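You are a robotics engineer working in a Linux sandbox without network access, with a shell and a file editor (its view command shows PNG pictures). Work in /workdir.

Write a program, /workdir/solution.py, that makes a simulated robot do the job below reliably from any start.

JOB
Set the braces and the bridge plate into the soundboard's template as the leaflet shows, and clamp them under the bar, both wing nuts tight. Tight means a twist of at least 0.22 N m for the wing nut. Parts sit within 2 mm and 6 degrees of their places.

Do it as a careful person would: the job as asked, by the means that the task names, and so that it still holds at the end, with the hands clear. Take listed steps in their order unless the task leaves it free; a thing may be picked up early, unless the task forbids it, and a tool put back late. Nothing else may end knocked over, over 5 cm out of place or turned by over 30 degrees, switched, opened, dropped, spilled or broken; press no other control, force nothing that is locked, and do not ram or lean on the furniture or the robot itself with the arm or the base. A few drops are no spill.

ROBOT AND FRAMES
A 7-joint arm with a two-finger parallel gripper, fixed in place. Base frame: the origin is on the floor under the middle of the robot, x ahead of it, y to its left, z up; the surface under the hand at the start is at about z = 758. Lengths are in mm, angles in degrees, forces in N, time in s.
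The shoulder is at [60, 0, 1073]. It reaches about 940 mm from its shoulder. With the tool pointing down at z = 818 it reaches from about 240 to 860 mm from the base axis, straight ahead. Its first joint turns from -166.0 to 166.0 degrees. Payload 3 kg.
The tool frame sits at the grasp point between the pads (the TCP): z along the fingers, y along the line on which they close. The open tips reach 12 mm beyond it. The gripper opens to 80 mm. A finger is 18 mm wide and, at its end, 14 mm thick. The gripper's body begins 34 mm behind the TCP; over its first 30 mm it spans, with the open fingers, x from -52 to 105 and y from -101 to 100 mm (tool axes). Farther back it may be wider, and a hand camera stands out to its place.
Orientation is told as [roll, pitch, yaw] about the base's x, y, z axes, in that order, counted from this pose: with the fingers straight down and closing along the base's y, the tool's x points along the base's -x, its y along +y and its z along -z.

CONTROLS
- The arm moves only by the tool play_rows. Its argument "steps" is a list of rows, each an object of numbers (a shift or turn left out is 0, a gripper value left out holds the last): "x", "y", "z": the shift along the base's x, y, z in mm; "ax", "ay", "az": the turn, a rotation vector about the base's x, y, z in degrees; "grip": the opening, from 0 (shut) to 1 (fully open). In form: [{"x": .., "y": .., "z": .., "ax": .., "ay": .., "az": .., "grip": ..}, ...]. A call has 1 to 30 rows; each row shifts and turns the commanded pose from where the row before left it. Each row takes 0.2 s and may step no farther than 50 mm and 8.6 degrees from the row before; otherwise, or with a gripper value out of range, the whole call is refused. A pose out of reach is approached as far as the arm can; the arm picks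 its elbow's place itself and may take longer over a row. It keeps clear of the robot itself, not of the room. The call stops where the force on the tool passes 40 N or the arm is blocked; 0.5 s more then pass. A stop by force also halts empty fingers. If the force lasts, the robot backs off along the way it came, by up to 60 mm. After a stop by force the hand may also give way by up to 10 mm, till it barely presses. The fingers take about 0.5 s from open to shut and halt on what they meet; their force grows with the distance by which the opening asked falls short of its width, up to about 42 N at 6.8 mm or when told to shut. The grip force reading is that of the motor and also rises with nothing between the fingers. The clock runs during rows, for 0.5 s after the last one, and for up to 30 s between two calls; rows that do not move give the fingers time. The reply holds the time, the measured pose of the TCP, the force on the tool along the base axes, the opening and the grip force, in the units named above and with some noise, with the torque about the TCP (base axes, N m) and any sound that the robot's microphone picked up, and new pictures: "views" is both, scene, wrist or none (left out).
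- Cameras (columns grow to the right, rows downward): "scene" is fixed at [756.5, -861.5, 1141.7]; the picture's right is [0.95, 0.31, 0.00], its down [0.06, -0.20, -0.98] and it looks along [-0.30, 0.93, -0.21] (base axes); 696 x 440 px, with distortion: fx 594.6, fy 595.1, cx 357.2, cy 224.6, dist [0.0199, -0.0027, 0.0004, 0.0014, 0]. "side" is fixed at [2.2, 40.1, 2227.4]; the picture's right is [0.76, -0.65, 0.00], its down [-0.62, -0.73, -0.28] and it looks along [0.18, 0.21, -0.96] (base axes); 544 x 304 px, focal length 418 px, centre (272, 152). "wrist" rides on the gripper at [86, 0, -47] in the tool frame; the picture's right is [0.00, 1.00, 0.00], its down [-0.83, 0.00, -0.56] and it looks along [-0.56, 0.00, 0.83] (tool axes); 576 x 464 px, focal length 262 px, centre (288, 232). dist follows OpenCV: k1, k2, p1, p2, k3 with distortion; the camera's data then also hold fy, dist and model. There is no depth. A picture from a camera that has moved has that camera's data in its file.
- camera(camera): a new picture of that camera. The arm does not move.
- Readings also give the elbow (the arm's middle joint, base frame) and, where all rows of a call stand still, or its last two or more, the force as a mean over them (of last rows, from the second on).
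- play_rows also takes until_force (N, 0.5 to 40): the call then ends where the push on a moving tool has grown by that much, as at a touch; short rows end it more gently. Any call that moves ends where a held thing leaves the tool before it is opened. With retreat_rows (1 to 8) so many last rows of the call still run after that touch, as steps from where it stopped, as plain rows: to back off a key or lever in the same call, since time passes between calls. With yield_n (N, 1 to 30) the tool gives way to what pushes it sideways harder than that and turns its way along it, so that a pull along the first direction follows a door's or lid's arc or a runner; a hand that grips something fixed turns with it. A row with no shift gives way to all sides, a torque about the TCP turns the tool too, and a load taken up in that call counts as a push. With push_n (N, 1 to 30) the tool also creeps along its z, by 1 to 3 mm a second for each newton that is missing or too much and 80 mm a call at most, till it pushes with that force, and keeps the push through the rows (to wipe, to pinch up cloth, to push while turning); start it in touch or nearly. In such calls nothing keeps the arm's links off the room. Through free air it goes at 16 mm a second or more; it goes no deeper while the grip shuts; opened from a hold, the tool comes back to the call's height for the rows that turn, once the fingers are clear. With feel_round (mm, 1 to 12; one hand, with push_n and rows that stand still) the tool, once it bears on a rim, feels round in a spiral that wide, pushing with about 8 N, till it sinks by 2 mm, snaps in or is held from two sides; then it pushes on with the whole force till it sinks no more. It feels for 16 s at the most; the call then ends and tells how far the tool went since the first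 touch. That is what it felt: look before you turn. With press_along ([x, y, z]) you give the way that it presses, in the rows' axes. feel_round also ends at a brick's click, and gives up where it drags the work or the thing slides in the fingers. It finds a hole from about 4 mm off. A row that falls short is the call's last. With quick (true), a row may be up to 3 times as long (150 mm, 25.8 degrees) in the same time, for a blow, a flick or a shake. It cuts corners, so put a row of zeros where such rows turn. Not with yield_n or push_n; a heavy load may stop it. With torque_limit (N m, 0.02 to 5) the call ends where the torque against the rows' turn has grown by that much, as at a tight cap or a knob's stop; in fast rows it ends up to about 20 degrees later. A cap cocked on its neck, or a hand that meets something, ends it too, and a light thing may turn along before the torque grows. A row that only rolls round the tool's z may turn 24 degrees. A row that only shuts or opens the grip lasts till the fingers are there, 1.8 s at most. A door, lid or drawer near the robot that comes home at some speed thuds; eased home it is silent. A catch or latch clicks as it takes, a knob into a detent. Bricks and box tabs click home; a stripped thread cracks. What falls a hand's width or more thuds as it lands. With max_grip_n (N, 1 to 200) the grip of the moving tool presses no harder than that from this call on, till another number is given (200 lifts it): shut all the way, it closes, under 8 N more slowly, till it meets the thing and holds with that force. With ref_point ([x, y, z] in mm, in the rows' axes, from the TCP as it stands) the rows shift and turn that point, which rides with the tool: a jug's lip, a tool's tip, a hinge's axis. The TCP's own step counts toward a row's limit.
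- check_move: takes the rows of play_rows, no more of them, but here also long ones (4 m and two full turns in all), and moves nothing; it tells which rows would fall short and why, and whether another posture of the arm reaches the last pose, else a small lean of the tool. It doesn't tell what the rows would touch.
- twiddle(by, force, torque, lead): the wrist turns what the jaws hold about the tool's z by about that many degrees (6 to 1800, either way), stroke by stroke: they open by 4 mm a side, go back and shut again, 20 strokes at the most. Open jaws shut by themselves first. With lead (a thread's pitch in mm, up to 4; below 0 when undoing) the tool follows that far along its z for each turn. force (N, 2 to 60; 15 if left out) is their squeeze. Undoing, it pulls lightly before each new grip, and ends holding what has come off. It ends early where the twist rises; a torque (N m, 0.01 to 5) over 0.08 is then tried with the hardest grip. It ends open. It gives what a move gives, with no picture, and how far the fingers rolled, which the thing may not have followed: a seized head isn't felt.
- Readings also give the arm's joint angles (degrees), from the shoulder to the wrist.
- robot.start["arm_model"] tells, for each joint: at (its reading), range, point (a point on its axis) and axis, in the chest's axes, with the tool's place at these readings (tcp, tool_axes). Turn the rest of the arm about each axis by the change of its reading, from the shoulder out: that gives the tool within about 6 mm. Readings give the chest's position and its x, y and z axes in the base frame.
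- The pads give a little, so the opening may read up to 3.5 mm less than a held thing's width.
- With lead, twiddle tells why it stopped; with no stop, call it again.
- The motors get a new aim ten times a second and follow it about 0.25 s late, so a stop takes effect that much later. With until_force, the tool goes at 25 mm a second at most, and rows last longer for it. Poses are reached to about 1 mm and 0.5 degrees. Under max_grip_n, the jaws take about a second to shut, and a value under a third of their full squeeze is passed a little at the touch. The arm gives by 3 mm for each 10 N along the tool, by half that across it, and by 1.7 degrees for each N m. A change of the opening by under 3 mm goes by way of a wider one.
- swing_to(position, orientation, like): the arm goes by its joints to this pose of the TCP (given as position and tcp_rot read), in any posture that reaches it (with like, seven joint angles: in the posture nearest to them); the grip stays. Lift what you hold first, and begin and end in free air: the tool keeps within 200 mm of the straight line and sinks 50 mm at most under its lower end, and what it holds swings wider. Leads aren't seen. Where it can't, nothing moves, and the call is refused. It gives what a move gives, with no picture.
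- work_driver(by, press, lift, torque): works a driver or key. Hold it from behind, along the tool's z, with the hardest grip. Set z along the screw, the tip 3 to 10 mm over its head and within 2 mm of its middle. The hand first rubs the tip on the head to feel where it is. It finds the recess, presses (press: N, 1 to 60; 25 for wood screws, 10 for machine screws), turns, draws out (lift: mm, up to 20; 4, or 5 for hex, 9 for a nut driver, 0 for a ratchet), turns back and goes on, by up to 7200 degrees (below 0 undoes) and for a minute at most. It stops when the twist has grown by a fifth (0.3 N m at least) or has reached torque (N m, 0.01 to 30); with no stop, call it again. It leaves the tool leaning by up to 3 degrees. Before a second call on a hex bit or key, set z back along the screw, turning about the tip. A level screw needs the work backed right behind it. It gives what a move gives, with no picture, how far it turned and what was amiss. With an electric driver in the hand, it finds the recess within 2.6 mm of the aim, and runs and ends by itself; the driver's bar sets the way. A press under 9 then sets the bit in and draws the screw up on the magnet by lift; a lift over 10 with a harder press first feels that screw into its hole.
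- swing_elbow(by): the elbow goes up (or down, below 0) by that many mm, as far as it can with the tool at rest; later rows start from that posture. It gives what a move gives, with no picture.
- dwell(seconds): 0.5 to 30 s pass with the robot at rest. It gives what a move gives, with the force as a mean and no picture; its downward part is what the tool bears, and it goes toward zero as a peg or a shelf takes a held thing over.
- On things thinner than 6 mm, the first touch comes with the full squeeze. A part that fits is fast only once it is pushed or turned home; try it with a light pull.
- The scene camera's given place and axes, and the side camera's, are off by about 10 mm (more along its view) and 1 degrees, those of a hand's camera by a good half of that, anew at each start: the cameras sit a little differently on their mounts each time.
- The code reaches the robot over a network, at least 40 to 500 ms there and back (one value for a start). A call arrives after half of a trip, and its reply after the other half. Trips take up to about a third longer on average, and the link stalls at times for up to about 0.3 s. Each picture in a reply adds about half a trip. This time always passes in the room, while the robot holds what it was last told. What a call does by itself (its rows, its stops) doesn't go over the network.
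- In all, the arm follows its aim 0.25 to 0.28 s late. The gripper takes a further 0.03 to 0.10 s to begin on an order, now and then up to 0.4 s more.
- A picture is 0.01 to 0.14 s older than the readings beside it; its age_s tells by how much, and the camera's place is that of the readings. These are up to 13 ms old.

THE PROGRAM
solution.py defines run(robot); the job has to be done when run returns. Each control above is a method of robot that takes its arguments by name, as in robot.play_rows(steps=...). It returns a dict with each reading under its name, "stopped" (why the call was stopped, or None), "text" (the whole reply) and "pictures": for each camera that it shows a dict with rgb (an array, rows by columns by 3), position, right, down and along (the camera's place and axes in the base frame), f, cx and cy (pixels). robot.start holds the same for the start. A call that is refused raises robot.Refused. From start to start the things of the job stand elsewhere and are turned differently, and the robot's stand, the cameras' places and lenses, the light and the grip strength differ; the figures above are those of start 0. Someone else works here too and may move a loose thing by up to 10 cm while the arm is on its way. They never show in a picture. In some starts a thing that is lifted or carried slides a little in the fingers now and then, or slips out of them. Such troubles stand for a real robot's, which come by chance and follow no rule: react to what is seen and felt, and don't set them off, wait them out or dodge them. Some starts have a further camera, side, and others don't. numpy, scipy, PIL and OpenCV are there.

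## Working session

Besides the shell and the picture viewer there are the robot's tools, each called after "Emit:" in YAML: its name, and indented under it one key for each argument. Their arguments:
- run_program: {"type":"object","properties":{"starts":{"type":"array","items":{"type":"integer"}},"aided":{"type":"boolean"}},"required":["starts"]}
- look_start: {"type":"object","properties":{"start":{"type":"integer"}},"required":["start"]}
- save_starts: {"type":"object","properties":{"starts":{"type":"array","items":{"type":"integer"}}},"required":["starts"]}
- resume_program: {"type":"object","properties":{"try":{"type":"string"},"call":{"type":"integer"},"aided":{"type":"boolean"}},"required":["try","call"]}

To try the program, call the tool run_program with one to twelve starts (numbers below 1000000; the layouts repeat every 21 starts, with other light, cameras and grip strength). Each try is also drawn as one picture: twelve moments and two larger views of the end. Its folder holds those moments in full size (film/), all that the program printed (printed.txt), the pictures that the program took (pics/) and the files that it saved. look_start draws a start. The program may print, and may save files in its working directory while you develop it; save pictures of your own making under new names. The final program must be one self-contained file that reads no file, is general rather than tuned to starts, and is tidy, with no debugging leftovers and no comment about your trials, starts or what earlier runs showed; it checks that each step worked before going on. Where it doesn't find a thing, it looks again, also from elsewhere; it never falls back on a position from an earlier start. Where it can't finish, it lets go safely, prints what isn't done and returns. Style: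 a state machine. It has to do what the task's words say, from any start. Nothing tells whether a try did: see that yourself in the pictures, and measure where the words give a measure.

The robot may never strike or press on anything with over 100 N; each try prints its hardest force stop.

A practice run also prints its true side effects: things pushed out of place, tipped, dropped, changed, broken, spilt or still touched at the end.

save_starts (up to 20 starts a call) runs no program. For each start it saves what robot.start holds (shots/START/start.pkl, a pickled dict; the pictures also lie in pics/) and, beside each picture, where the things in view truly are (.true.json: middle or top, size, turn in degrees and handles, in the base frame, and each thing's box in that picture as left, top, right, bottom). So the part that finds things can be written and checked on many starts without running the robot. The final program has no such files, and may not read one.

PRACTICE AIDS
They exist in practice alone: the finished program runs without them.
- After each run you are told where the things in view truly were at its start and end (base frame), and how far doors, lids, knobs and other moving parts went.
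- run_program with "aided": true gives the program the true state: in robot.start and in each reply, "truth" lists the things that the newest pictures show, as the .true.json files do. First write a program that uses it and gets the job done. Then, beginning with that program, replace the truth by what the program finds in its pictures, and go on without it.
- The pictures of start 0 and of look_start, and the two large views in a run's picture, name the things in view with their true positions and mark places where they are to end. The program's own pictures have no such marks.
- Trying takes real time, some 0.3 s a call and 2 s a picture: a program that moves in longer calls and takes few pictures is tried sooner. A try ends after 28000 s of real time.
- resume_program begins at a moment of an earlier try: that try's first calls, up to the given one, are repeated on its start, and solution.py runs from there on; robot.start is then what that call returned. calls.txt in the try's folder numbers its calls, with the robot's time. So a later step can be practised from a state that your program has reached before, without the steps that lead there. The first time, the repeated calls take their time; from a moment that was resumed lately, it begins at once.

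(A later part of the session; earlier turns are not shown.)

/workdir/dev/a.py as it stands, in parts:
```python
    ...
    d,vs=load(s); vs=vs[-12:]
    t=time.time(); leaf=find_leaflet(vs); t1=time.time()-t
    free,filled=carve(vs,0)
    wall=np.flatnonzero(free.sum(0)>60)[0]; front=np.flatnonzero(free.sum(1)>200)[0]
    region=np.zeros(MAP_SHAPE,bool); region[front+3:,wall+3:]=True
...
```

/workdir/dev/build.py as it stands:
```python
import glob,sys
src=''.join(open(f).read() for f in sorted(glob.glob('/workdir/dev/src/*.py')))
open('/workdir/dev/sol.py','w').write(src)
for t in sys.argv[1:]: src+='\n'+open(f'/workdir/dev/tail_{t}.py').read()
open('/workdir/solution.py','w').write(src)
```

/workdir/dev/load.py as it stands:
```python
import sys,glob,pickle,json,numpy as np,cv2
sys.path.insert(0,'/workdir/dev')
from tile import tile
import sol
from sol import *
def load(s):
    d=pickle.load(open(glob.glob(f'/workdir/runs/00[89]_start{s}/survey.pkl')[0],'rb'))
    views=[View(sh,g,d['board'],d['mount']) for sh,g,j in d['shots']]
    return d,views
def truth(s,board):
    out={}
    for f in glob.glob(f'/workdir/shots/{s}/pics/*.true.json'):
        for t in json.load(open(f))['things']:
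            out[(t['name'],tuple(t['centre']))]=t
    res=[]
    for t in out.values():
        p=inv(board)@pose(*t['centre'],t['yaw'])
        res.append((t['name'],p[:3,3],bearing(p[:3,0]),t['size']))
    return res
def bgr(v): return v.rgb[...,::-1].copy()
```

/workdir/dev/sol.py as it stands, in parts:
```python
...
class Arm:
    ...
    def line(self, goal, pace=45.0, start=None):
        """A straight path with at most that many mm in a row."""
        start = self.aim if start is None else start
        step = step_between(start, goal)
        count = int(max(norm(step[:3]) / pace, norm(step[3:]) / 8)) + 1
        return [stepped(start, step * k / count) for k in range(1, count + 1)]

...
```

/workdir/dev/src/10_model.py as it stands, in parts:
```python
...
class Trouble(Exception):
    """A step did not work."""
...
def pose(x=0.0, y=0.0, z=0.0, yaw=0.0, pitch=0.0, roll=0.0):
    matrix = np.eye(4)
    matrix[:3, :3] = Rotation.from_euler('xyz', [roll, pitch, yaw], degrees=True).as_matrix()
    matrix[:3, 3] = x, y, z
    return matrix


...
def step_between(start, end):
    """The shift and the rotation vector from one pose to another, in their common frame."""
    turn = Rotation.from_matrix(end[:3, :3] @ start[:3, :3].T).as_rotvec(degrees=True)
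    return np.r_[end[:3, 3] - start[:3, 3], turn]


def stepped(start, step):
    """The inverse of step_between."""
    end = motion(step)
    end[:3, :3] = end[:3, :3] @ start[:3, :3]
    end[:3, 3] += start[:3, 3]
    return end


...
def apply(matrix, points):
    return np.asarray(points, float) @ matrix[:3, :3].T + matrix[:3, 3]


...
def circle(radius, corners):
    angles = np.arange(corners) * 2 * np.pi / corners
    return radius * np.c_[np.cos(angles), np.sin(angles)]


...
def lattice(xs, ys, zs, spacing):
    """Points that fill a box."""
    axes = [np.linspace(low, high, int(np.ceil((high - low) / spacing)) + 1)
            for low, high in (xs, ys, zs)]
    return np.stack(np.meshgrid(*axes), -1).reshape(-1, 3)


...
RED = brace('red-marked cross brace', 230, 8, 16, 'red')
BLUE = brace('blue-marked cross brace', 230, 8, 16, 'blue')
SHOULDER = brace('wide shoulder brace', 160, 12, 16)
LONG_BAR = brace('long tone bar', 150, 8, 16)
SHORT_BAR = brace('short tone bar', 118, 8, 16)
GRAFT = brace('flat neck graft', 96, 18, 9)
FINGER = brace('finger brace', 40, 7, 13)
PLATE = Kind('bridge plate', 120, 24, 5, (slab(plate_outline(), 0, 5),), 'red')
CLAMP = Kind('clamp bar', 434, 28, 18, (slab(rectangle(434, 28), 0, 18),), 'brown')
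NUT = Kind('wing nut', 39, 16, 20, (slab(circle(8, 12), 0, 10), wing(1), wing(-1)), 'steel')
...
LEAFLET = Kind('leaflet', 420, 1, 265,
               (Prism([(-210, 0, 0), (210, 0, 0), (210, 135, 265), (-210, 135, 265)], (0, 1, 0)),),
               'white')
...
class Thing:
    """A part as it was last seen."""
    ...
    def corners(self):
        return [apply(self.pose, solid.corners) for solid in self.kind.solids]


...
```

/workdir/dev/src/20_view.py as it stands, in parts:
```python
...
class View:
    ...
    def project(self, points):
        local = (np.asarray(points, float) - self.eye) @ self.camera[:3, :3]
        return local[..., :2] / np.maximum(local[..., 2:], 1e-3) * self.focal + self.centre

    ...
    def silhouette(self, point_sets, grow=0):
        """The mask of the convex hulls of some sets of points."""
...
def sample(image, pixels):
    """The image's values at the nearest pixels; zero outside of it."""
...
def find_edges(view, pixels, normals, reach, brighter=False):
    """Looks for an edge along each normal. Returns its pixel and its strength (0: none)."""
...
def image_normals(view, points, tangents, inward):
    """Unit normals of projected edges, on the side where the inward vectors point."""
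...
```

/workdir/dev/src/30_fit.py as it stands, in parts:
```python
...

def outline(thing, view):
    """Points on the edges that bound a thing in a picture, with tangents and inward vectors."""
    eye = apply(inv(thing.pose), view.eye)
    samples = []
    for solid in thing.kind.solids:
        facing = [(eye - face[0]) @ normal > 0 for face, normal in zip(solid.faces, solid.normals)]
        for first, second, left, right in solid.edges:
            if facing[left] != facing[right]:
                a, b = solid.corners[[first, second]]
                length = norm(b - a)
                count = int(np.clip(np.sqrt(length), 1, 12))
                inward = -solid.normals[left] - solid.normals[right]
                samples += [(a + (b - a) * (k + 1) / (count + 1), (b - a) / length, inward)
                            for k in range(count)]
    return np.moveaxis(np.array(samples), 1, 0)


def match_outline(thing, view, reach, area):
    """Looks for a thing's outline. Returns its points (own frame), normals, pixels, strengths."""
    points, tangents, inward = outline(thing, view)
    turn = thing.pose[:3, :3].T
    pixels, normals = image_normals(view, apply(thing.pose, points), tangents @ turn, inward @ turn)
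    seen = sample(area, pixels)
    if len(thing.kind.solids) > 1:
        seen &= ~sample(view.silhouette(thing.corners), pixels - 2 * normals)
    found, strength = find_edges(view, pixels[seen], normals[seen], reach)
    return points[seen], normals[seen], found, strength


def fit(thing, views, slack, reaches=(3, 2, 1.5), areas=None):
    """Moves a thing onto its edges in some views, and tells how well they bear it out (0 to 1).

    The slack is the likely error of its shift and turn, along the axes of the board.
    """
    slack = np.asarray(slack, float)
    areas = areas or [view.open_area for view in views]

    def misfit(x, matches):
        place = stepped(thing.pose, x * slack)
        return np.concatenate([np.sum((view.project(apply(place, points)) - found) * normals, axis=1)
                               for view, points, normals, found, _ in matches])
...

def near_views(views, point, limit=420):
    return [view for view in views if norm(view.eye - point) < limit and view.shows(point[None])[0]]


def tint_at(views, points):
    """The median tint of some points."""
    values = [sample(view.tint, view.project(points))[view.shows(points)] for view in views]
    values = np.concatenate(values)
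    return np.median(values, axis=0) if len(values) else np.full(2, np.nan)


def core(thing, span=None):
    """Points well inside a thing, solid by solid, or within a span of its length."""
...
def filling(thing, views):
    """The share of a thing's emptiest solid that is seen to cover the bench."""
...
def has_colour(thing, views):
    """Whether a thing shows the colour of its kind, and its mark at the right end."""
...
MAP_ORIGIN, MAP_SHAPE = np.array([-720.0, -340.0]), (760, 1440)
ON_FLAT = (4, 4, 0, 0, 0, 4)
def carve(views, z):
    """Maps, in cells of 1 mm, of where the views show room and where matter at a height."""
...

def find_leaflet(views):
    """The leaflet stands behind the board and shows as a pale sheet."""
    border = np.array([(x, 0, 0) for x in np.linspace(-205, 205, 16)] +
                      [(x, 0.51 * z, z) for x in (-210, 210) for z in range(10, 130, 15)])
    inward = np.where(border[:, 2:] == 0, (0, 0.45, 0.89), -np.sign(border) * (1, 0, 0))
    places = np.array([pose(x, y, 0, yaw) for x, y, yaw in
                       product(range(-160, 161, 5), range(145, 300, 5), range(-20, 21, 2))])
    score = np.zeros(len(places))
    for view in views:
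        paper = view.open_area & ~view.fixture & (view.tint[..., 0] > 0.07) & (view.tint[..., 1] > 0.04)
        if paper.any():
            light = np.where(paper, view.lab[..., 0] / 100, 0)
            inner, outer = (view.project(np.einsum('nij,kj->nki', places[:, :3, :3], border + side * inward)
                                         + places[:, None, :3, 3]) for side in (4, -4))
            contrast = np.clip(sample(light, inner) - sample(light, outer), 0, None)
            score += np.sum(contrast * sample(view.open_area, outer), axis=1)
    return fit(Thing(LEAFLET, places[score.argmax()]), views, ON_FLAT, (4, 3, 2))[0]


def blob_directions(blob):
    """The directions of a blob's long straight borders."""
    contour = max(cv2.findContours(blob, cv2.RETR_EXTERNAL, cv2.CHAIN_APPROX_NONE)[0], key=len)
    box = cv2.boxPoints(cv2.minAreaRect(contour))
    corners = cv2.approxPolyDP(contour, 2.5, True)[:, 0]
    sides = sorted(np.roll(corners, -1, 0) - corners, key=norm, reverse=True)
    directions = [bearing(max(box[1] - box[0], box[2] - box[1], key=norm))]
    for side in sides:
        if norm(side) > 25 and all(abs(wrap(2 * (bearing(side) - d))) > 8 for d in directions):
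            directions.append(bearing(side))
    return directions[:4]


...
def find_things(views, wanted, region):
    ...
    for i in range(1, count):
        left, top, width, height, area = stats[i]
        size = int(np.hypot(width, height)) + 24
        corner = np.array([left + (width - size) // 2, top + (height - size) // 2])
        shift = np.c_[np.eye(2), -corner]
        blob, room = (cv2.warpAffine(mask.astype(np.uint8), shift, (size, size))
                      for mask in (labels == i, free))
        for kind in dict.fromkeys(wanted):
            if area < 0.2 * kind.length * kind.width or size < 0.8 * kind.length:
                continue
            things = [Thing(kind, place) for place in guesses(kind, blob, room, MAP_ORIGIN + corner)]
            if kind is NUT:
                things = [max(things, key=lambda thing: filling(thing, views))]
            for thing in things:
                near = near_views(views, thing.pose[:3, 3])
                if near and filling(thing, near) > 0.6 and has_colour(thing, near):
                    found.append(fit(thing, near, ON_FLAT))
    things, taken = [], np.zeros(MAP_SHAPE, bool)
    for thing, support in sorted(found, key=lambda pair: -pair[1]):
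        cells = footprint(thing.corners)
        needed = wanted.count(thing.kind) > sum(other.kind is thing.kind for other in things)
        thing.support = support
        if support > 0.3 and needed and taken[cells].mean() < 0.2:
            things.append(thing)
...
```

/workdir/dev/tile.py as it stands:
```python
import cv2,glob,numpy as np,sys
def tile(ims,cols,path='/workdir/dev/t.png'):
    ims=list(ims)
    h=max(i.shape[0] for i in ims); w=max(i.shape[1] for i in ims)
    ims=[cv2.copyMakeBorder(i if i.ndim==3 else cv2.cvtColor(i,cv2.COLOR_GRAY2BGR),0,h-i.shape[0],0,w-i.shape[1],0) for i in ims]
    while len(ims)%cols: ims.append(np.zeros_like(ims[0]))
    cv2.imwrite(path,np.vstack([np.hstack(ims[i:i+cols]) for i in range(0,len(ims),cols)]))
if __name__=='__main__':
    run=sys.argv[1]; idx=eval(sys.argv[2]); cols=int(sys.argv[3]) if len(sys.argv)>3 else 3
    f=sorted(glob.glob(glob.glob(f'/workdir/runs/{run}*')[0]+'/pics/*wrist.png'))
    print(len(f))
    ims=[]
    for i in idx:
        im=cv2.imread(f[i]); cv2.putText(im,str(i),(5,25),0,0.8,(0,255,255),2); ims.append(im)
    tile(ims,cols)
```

View /workdir/dev/t.png

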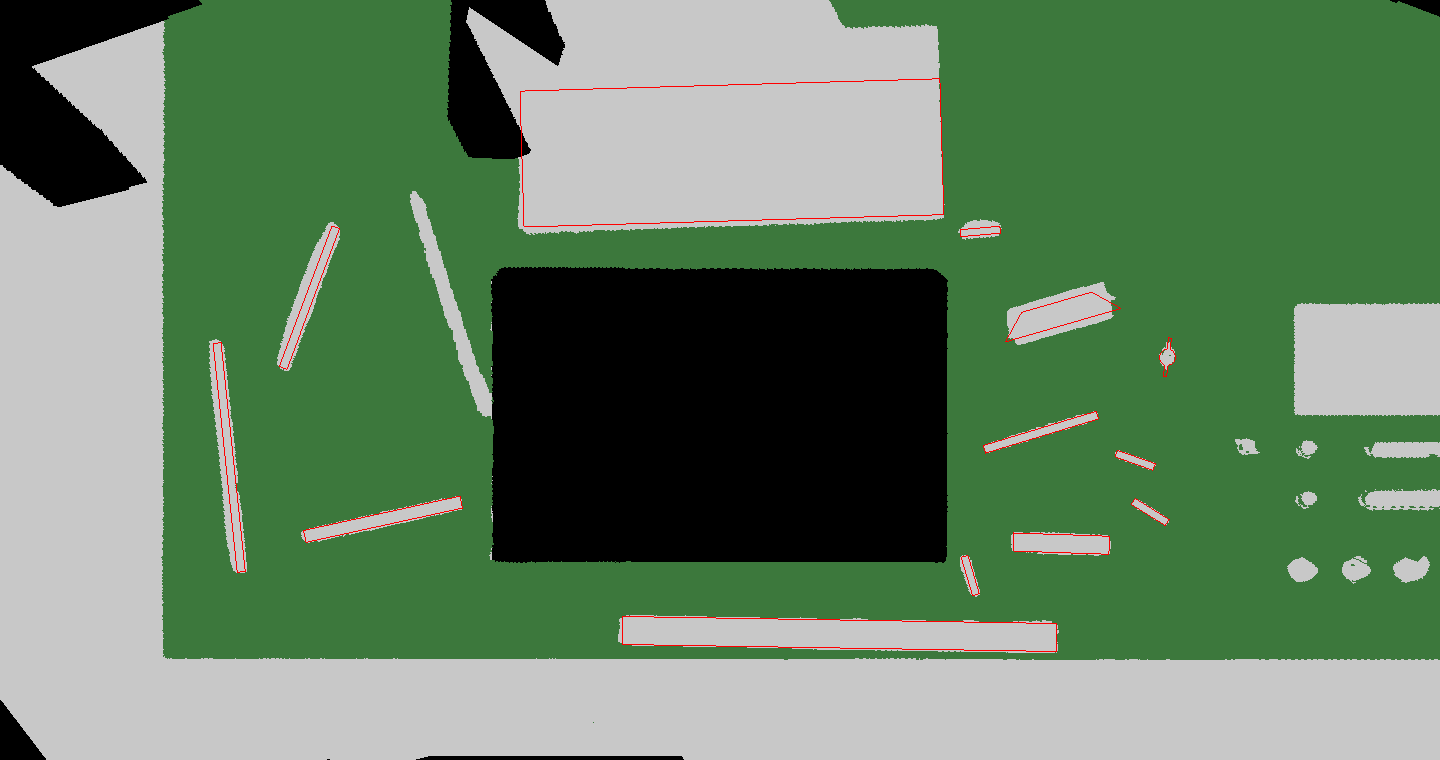

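```bash
cd /workdir; python3 - <<'E'
p='dev/src/30_fit.py'; s=open(p).read()
a=s.index('def find_leaflet'); b=s.index('def blob_directions')
s=s[:a]+'''def find_leaflet(free):
    """The leaflet stands behind the board, where a straight edge of its width hides the bench."""
    border = np.array([(x, 0) for x in np.linspace(-200, 200, 21)] +
                      [(x, y) for x in (-210, 210) for y in (8, 16, 24, 32)], float)
    inward = np.where(border[:, 1:] == 0, (0, 1), -np.sign(border) * (1, 0))
    room = cv2.GaussianBlur(free.astype(np.float32), (0, 0), 2)
    places = lattice((-200, 200), (140, 330), (0, 0), 2)[:, None, :2] - MAP_ORIGIN
    best = []
    for yaw in range(-25, 26):
        turn = pose(yaw=yaw)[:2, :2].T
        inner, outer = (sample(room, places + (border + side * inward) @ turn) for side in (3, -3))
        score = np.mean(outer - inner, axis=1)
        best.append((score.max(), yaw, *(places[score.argmax(), 0] + MAP_ORIGIN)))
    score, yaw, x, y = max(best)
    if score < 0.3:
        raise Trouble('the leaflet is not seen')
    return Thing(LEAFLET, pose(x, y, 0, yaw))


'''+s[b:]
open(p,'w').write(s)
E
python3 dev/build.py survey
cat >> dev/load.py <<'E'
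KN={k.name:k for k in (RED,BLUE,SHOULDER,LONG_BAR,SHORT_BAR,GRAFT,FINGER,PLATE,CLAMP,NUT)}
def crop(v,thing,Z=5,reach=1.5,area=None,size=500,extra=()):
    px=v.project(np.concatenate(thing.corners)); c=(px.min(0)+px.max(0))/2
    Z=min(Z,size/(np.ptp(px,axis=0).max()+16))
    M=np.array([[Z,0,size/2-Z*c[0]],[0,Z,size/2-Z*c[1]]])
    im=cv2.warpAffine(bgr(v),M,(size,size),flags=cv2.INTER_CUBIC)
    pts,n,f,st=match_outline(thing,v,reach,v.open_area if area is None else area)
    P=lambda p:tuple(np.round((M@[*p,1])*16).astype(int).tolist())
    for p,q,s_,nn in zip(v.project(apply(thing.pose,pts)),f,st,n):
        ok=s_>4 and abs((p-q)@nn)<0.9
        cv2.circle(im,P(p),24,(255,255,0) if ok else (255,0,255),-1,cv2.LINE_AA,4)
        if s_>4: cv2.line(im,P(p),P(q),(0,0,255),1,cv2.LINE_AA,4)
    return im
def tthing(s,d,name,i=0):
    n,p,y,size=[t for t in truth(s,d['board']) if t[0]==name][i]
    k=KN[n]; return Thing(k,pose(*p[:2],14 if k is PLATE else 0,y+(90 if k is PLATE else 0)))
E
cd dev; cat > b.py <<'E'
from load import *
d,vs=load(15); vs=vs[-12:]
ims=[]
for name,i in (('red-marked cross brace',0),('wing nut',0),('wing nut',1)):
    th=tthing(15,d,name,i); near=near_views(vs,th.pose[:3,3]); t2,sup=fit(th,near,ON_FLAT)
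    print(name,len(near),sup,step_between(th.pose,t2.pose).round(1),filling(th,near),has_colour(th,near),tint_at(near,core(th)[0]))
    ims+=[crop(v,t2,8) for v in near]
tile(ims,4)
E
python3 b.py
```

```text
red-marked cross brace 1 0.1920338431711372 [0.4 0.  0.  0.  0.  0.4] 1.0 True [ 0.24309659 -0.08817363]
wing nut 2 0.5507969453345022 [ 0.6  0.3  0.   0.   0.  -0.5] 0.8958333333333334 True [0.14267755 0.09963799]
wing nut 2 0.7775496286554209 [ 0.4 -0.7  0.   0.   0.   0.7] 0.8125 True [0.11945009 0.11244512]
```

View /workdir/dev/t.png

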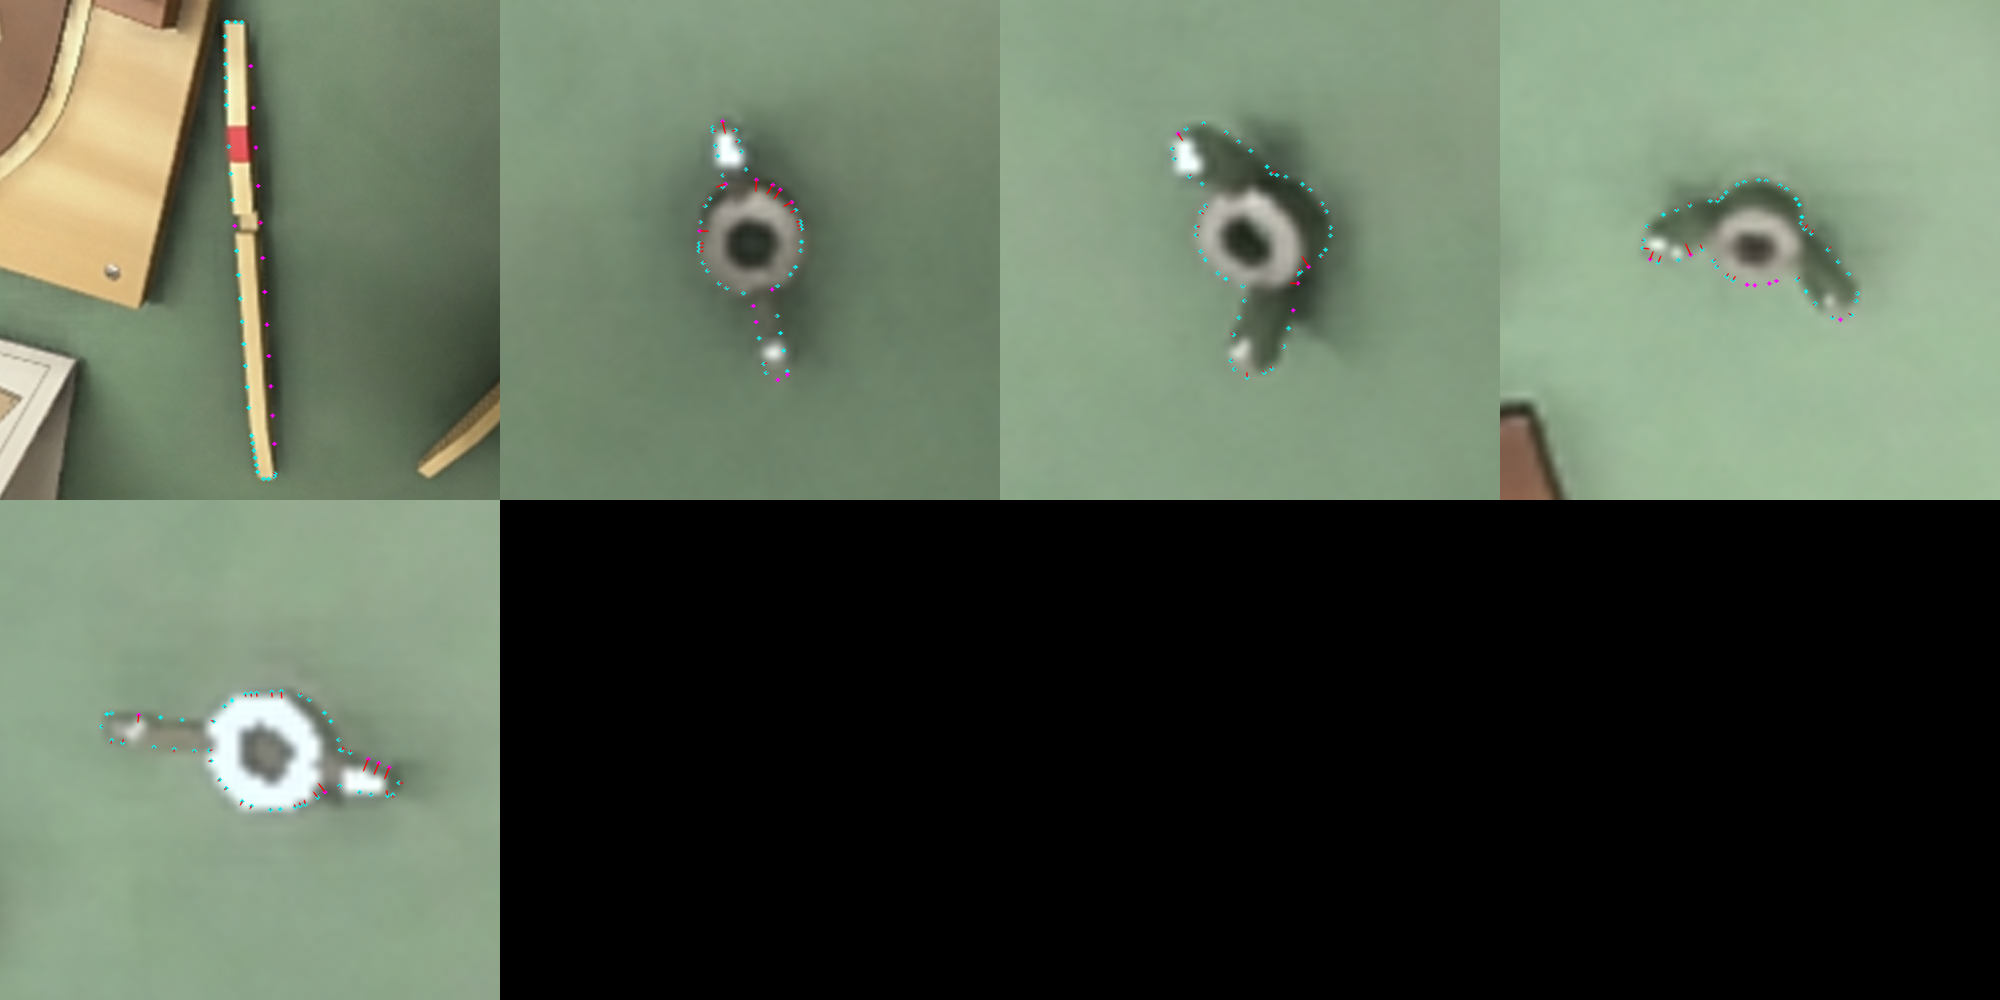

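```bash
cd /workdir; python3 - <<'E'
p='dev/src/30_fit.py'; s=open(p).read()
a=s.index('def outline'); b=s.index('def near_views')
s=s[:a]+'''def outline(thing, view):
    """Points on a thing's silhouette and on the rim of its upper faces, in its own frame.

    Each comes with its tangent, an inward vector and whether it lies on that rim.
    """
    eye = apply(inv(thing.pose), view.eye)
    samples = []
    for solid in thing.kind.solids:
        facing = np.array([(eye - face[0]) @ n > 0 for face, n in zip(solid.faces, solid.normals)])
        upper = facing & (solid.normals @ thing.pose[2, :3] > 0.7)
        for first, second, left, right in solid.edges:
            rim = upper[left] != upper[right]
            if rim or facing[left] != facing[right]:
                a, b = solid.corners[[first, second]]
                count = int(np.clip(np.sqrt(norm(b - a)), 1, 12))
                face = left if (upper if rim else facing)[left] else right
                inward = solid.faces[face].mean(0) - (a + b) / 2
                samples += [(a + (b - a) * (k + 1) / (count + 1), (b - a) / norm(b - a), inward, rim)
                            for k in range(count)]
    return [np.array(column) for column in zip(*samples)]


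def match_outline(thing, view, reach, area):
    """Looks for a thing's outline. Returns its points, normals, pixels, strengths and rim flags."""
    points, tangents, inward, rim = outline(thing, view)
    turn = thing.pose[:3, :3].T
    pixels, normals = image_normals(view, apply(thing.pose, points), tangents @ turn, inward @ turn)
    seen = sample(area, pixels)
    if len(thing.kind.solids) > 1:
        seen &= rim | ~sample(view.silhouette(thing.corners), pixels - 2 * normals)
    found, strength = find_edges(view, pixels[seen], normals[seen], reach)
    return points[seen], normals[seen], found, strength, rim[seen]


def fit(thing, views, slack, reaches=(3, 2, 1.5), areas=None):
    """Moves a thing onto its edges in some views, and tells how well they bear it out (0 to 1).

    The slack is the likely error of its shift and turn, along the axes of the board.
    """
    slack = np.asarray(slack, float)
    areas = areas or [view.open_area for view in views]

    def misfit(x):
        place = stepped(thing.pose, x * slack)
        return np.concatenate([np.sum((view.project(apply(place, match[0])) - match[2]) * match[1], 1)
                               for view, match in zip(views, matches)])

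    x = np.zeros(6)
    for reach in reaches:
        moved = Thing(thing.kind, stepped(thing.pose, x * slack))
        matches = [match_outline(moved, view, reach, area) for view, area in zip(views, areas)]
        points, _, _, strength, rim = map(np.concatenate, zip(*matches))
        weight = (strength > 4) * np.where(rim, 1, 0.5)
        if np.count_nonzero(weight) < 6:
            return thing, 0.0
        x = least_squares(lambda x: np.r_[misfit(x) * weight, 0.3 * x], x,
                          loss='cauchy', f_scale=0.5, max_nfev=12).x
    borne = (weight > 0) & (np.abs(misfit(x)) < 0.9)
    end = np.abs(points[:, 0]) > thing.kind.length / 2 - 1
    sides = [end & (points[:, 0] > 0), end & (points[:, 0] < 0),
             ~end & (points[:, 1] > 0), ~end & (points[:, 1] <= 0)]
    shares = [max((borne[group].sum() + 0.5) / (group.sum() + 1)
                  for group in (side, side & rim, side & ~rim) if group.sum() >= side.sum() / 3)
              for side in sides]
    return Thing(thing.kind, stepped(thing.pose, x * slack)), float(np.prod(shares) ** 0.5)


'''+s[b:]
s=s.replace("""                things = [max(things, key=lambda thing: filling(thing, views))]
""","""                near = near_views(views, things[0].pose[:3, 3])
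                things = sorted(things, key=lambda thing: filling(thing, near))[-2:]
""").replace("filling(thing, near) > 0.6","filling(thing, near) > 0.5").replace("area < 0.2 *","area < 0.15 *")
open(p,'w').write(s)
p='dev/load.py'; s=open(p).read(); s=s.replace("pts,n,f,st=match","pts,n,f,st,_=match"); open(p,'w').write(s)
p='dev/a.py'; s=open(p).read()
s=s.replace("""t=time.time(); leaf=find_leaflet(vs); t1=time.time()-t
    free,filled=carve(vs,0)""","""free,filled=carve(vs,0)
    t=time.time(); leaf=find_leaflet(free); t1=time.time()-t""")
open(p,'w').write(s)
E
python3 dev/build.py survey; cd dev; (python3 a.py `seq 0 10` > /tmp/a1 & python3 a.py `seq 11 20` > /tmp/a2; wait); cat /tmp/a1 /tmp/a2
```

```text
0 5.1s 8.7s wall -560.0 front -239.0 n 14 leaf [-38. 212.] 8.0 []
    bridge plate [307.  87.] [-0.4 -1.5] 0.4 0.84
   MISSING wing nut [251. 290.  10.] []
1 3.8s 6.7s wall -559.0 front -239.0 n 14 leaf [-76. 200.] 4.0 []
    wing nut [ 457. -147.] [-1.  -1.3] 0.2 0.75
2 3.2s 5.4s wall -560.0 front -240.0 n 14 leaf [-72. 206.] 3.0 []
    bridge plate [305. 182.] [ 1.6 -0.4] -0.6 0.52
    wing nut [499. -10.] [1.4 0.8] -0.1 0.7
3 2.8s 6.6s wall -560.0 front -240.0 n 14 leaf [  2. 244.] 3.0 []
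4 3.5s 5.1s wall -560.0 front -239.0 n 13 leaf [-86. 194.] 13.0 []
   MISSING wing nut [ 239. -216.   11.] []
5 4.0s 6.9s wall -559.0 front -240.0 n 14 leaf [ 34. 220.] -2.0 []
    red-marked cross brace [-277.  176.] [0.2 2. ] 0.5 0.9
    bridge plate [373. -45.] [-1.   1.1] 0.7 0.64
   MISSING wing nut [278.  46.  10.] []
    wing nut [ 403. -218.] [-0.6  1.4] -0.6 0.6
6 2.7s 7.6s wall -559.0 front -240.0 n 13 leaf [-74. 174.] 1.0 [(array([ 3., 96.]), 1.0)]
    red-marked cross brace [-295.    9.] [ 0.2 -1.6] -0.3 0.82
    blue-marked cross brace [-340.  -19.] [ 0.  -1.8] 0.3 0.89
    long tone bar [-458.  -88.] [ 0.4 -1.7] 0.0 0.86
    short tone bar [ 304. -162.] [ 0.4 -1.7] 0.3 0.94
    finger brace [  86. -199.] [ 0.2 -1.6] 0.5 0.93
   MISSING wing nut [273.  32.  11.] [('wing nut', 0.09), ('wing nut', 0.1)]
   MISSING wing nut [379.  64.  11.] []
7 3.6s 7.7s wall -559.0 front -241.0 n 13 leaf [  4. 204.] -8.0 []
    red-marked cross brace [-273.  -20.] [ 1.4 -0.9] -0.7 0.82
    bridge plate [317.  75.] [ 0.3 -1. ] 0.6 0.39
    wing nut [332. 127.] [ 1.8 -1. ] 0.1 0.55
   MISSING wing nut [250.  -4.  10.] []
8 3.8s 9.1s wall -560.0 front -239.0 n 14 leaf [ -6. 202.] -10.0 [(array([ 3., 94.]), -10.0)]
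9 4.7s 8.8s wall -560.0 front -240.0 n 14 leaf [-60. 228.] 2.0 []
10 2.9s 6.8s wall -559.0 front -239.0 n 13 leaf [  8. 178.] 1.0 []
   MISSING short tone bar [358. 242.   8.] [('long tone bar', 0.26), ('long tone bar', 0.06), ('wide shoulder brace', 0.04)]
   MISSING wing nut [290. -20.  10.] []
11 5.7s 8.7s wall -560.0 front -239.0 n 13 leaf [-48. 214.] 0.0 []
   MISSING wing nut [351. 204.  10.] []
12 4.1s 5.1s wall -560.0 front -240.0 n 14 leaf [ 82. 200.] 1.0 []
   MISSING wing nut [296. 133.  10.] []
13 3.7s 6.2s wall -559.0 front -240.0 n 13 leaf [-24. 196.] -3.0 []
   MISSING finger brace [267.   6.   6.] [('finger brace', 0.69)]
   MISSING wing nut [ 258. -185.   10.] [('wing nut', 0.07), ('wing nut', 0.12)]
14 3.1s 5.1s wall -559.0 front -239.0 n 14 leaf [ 26. 238.] -2.0 []
    red-marked cross brace [-280.  -17.] [0.7 1.4] 0.0 0.91
15 3.6s 6.2s wall -560.0 front -240.0 n 14 leaf [ 12. 196.] 2.0 [(array([ 1., 94.]), 2.0)]
   MISSING wing nut [524. -27.  10.] []
16 4.0s 8.8s wall -560.0 front -239.0 n 14 leaf [ 32. 218.] -2.0 []
   MISSING wing nut [492.  60.  10.] []
17 3.3s 9.7s wall -559.0 front -239.0 n 14 leaf [-88. 218.] -7.0 []
    bridge plate [358.  45.] [-0.5 -1. ] -0.3 0.46
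   MISSING wing nut [ 311. -172.   10.] [('wing nut', 0.42), ('wing nut', 0.42)]
18 3.4s 10.0s wall -560.0 front -240.0 n 14 leaf [-38. 208.] 1.0 []
   MISSING wing nut [233. 221.  10.] []
19 4.9s 7.0s wall -560.0 front -240.0 n 13 leaf [138. 226.] 4.0 []
   MISSING wing nut [ 224. -175.   10.] []
20 4.2s 9.0s wall -560.0 front -239.0 n 14 leaf [ 86. 172.] -2.0 []
    short tone bar [307. 118.] [ 0.1 -1.7] -0.4 0.9
    finger brace [358. -41.] [ 0.5 -1.4] 0.2 0.95
    flat neck graft [433. -86.] [ 0.2 -1.7] 0.1 0.96
   MISSING wing nut [249. -94.  11.] []
    wing nut [ 339. -166.] [-0.5 -1.1] 0.3 0.43
```

```bash
cd /workdir/dev; cat > b.py <<'E'
from load import *
ims=[]
for s in (0,4,5,6,7,10,11,12,13,16,17,18,19,20):
  d,vs=load(s); vs=vs[-12:]
  for i in (0,1):
    th=tthing(s,d,'wing nut',i); near=near_views(vs,th.pose[:3,3]+[0,0,10]); 
    near=sorted(near,key=lambda v:norm(v.eye-th.pose[:3,3]))[:2]
    print(s,i,th.pose[:2,3].round(),[int(norm(v.eye-th.pose[:3,3])) for v in near])
    for v in near:
        c=v.project(th.pose[:3,3]+[0,0,10]); Z=4
        M=np.array([[Z,0,100-Z*c[0]],[0,Z,100-Z*c[1]]])
        im=cv2.warpAffine(bgr(v),M,(200,200),flags=cv2.INTER_CUBIC); cv2.putText(im,f'{s}.{i}',(3,15),0,0.5,(0,255,255))
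        ims.append(im)
tile(ims,9)
E
python3 b.py | tr '\n' ';'
```

```text
0 0 [ 362. -152.] [340, 347];0 1 [251. 290.] [];4 0 [308. 205.] [383, 398];4 1 [ 239. -216.] [312, 363];5 0 [278.  46.] [306, 342];5 1 [ 403. -218.] [306, 339];6 0 [273.  32.] [305, 334];6 1 [379.  64.] [317, 333];7 0 [332. 127.] [356, 381];7 1 [250.  -4.] [305, 309];10 0 [ 329. -128.] [349, 351];10 1 [290. -20.] [323, 347];11 0 [351. 204.] [390, 395];11 1 [ 302. -166.] [333, 358];12 0 [ 444. -185.] [314, 371];12 1 [296. 133.] [340, 363];13 0 [474. -34.] [326, 385];13 1 [ 258. -185.] [326, 344];16 0 [492.  60.] [318, 393];16 1 [417. 133.] [334, 370];17 0 [329. -63.] [317, 318];17 1 [ 311. -172.] [314, 334];18 0 [233. 221.] [389, 399];18 1 [ 109. -200.] [294, 342];19 0 [443.  60.] [337, 376];19 1 [ 224. -175.] [310, 323];20 0 [249. -94.] [301, 329];20 1 [ 339. -166.] [338, 346];
```

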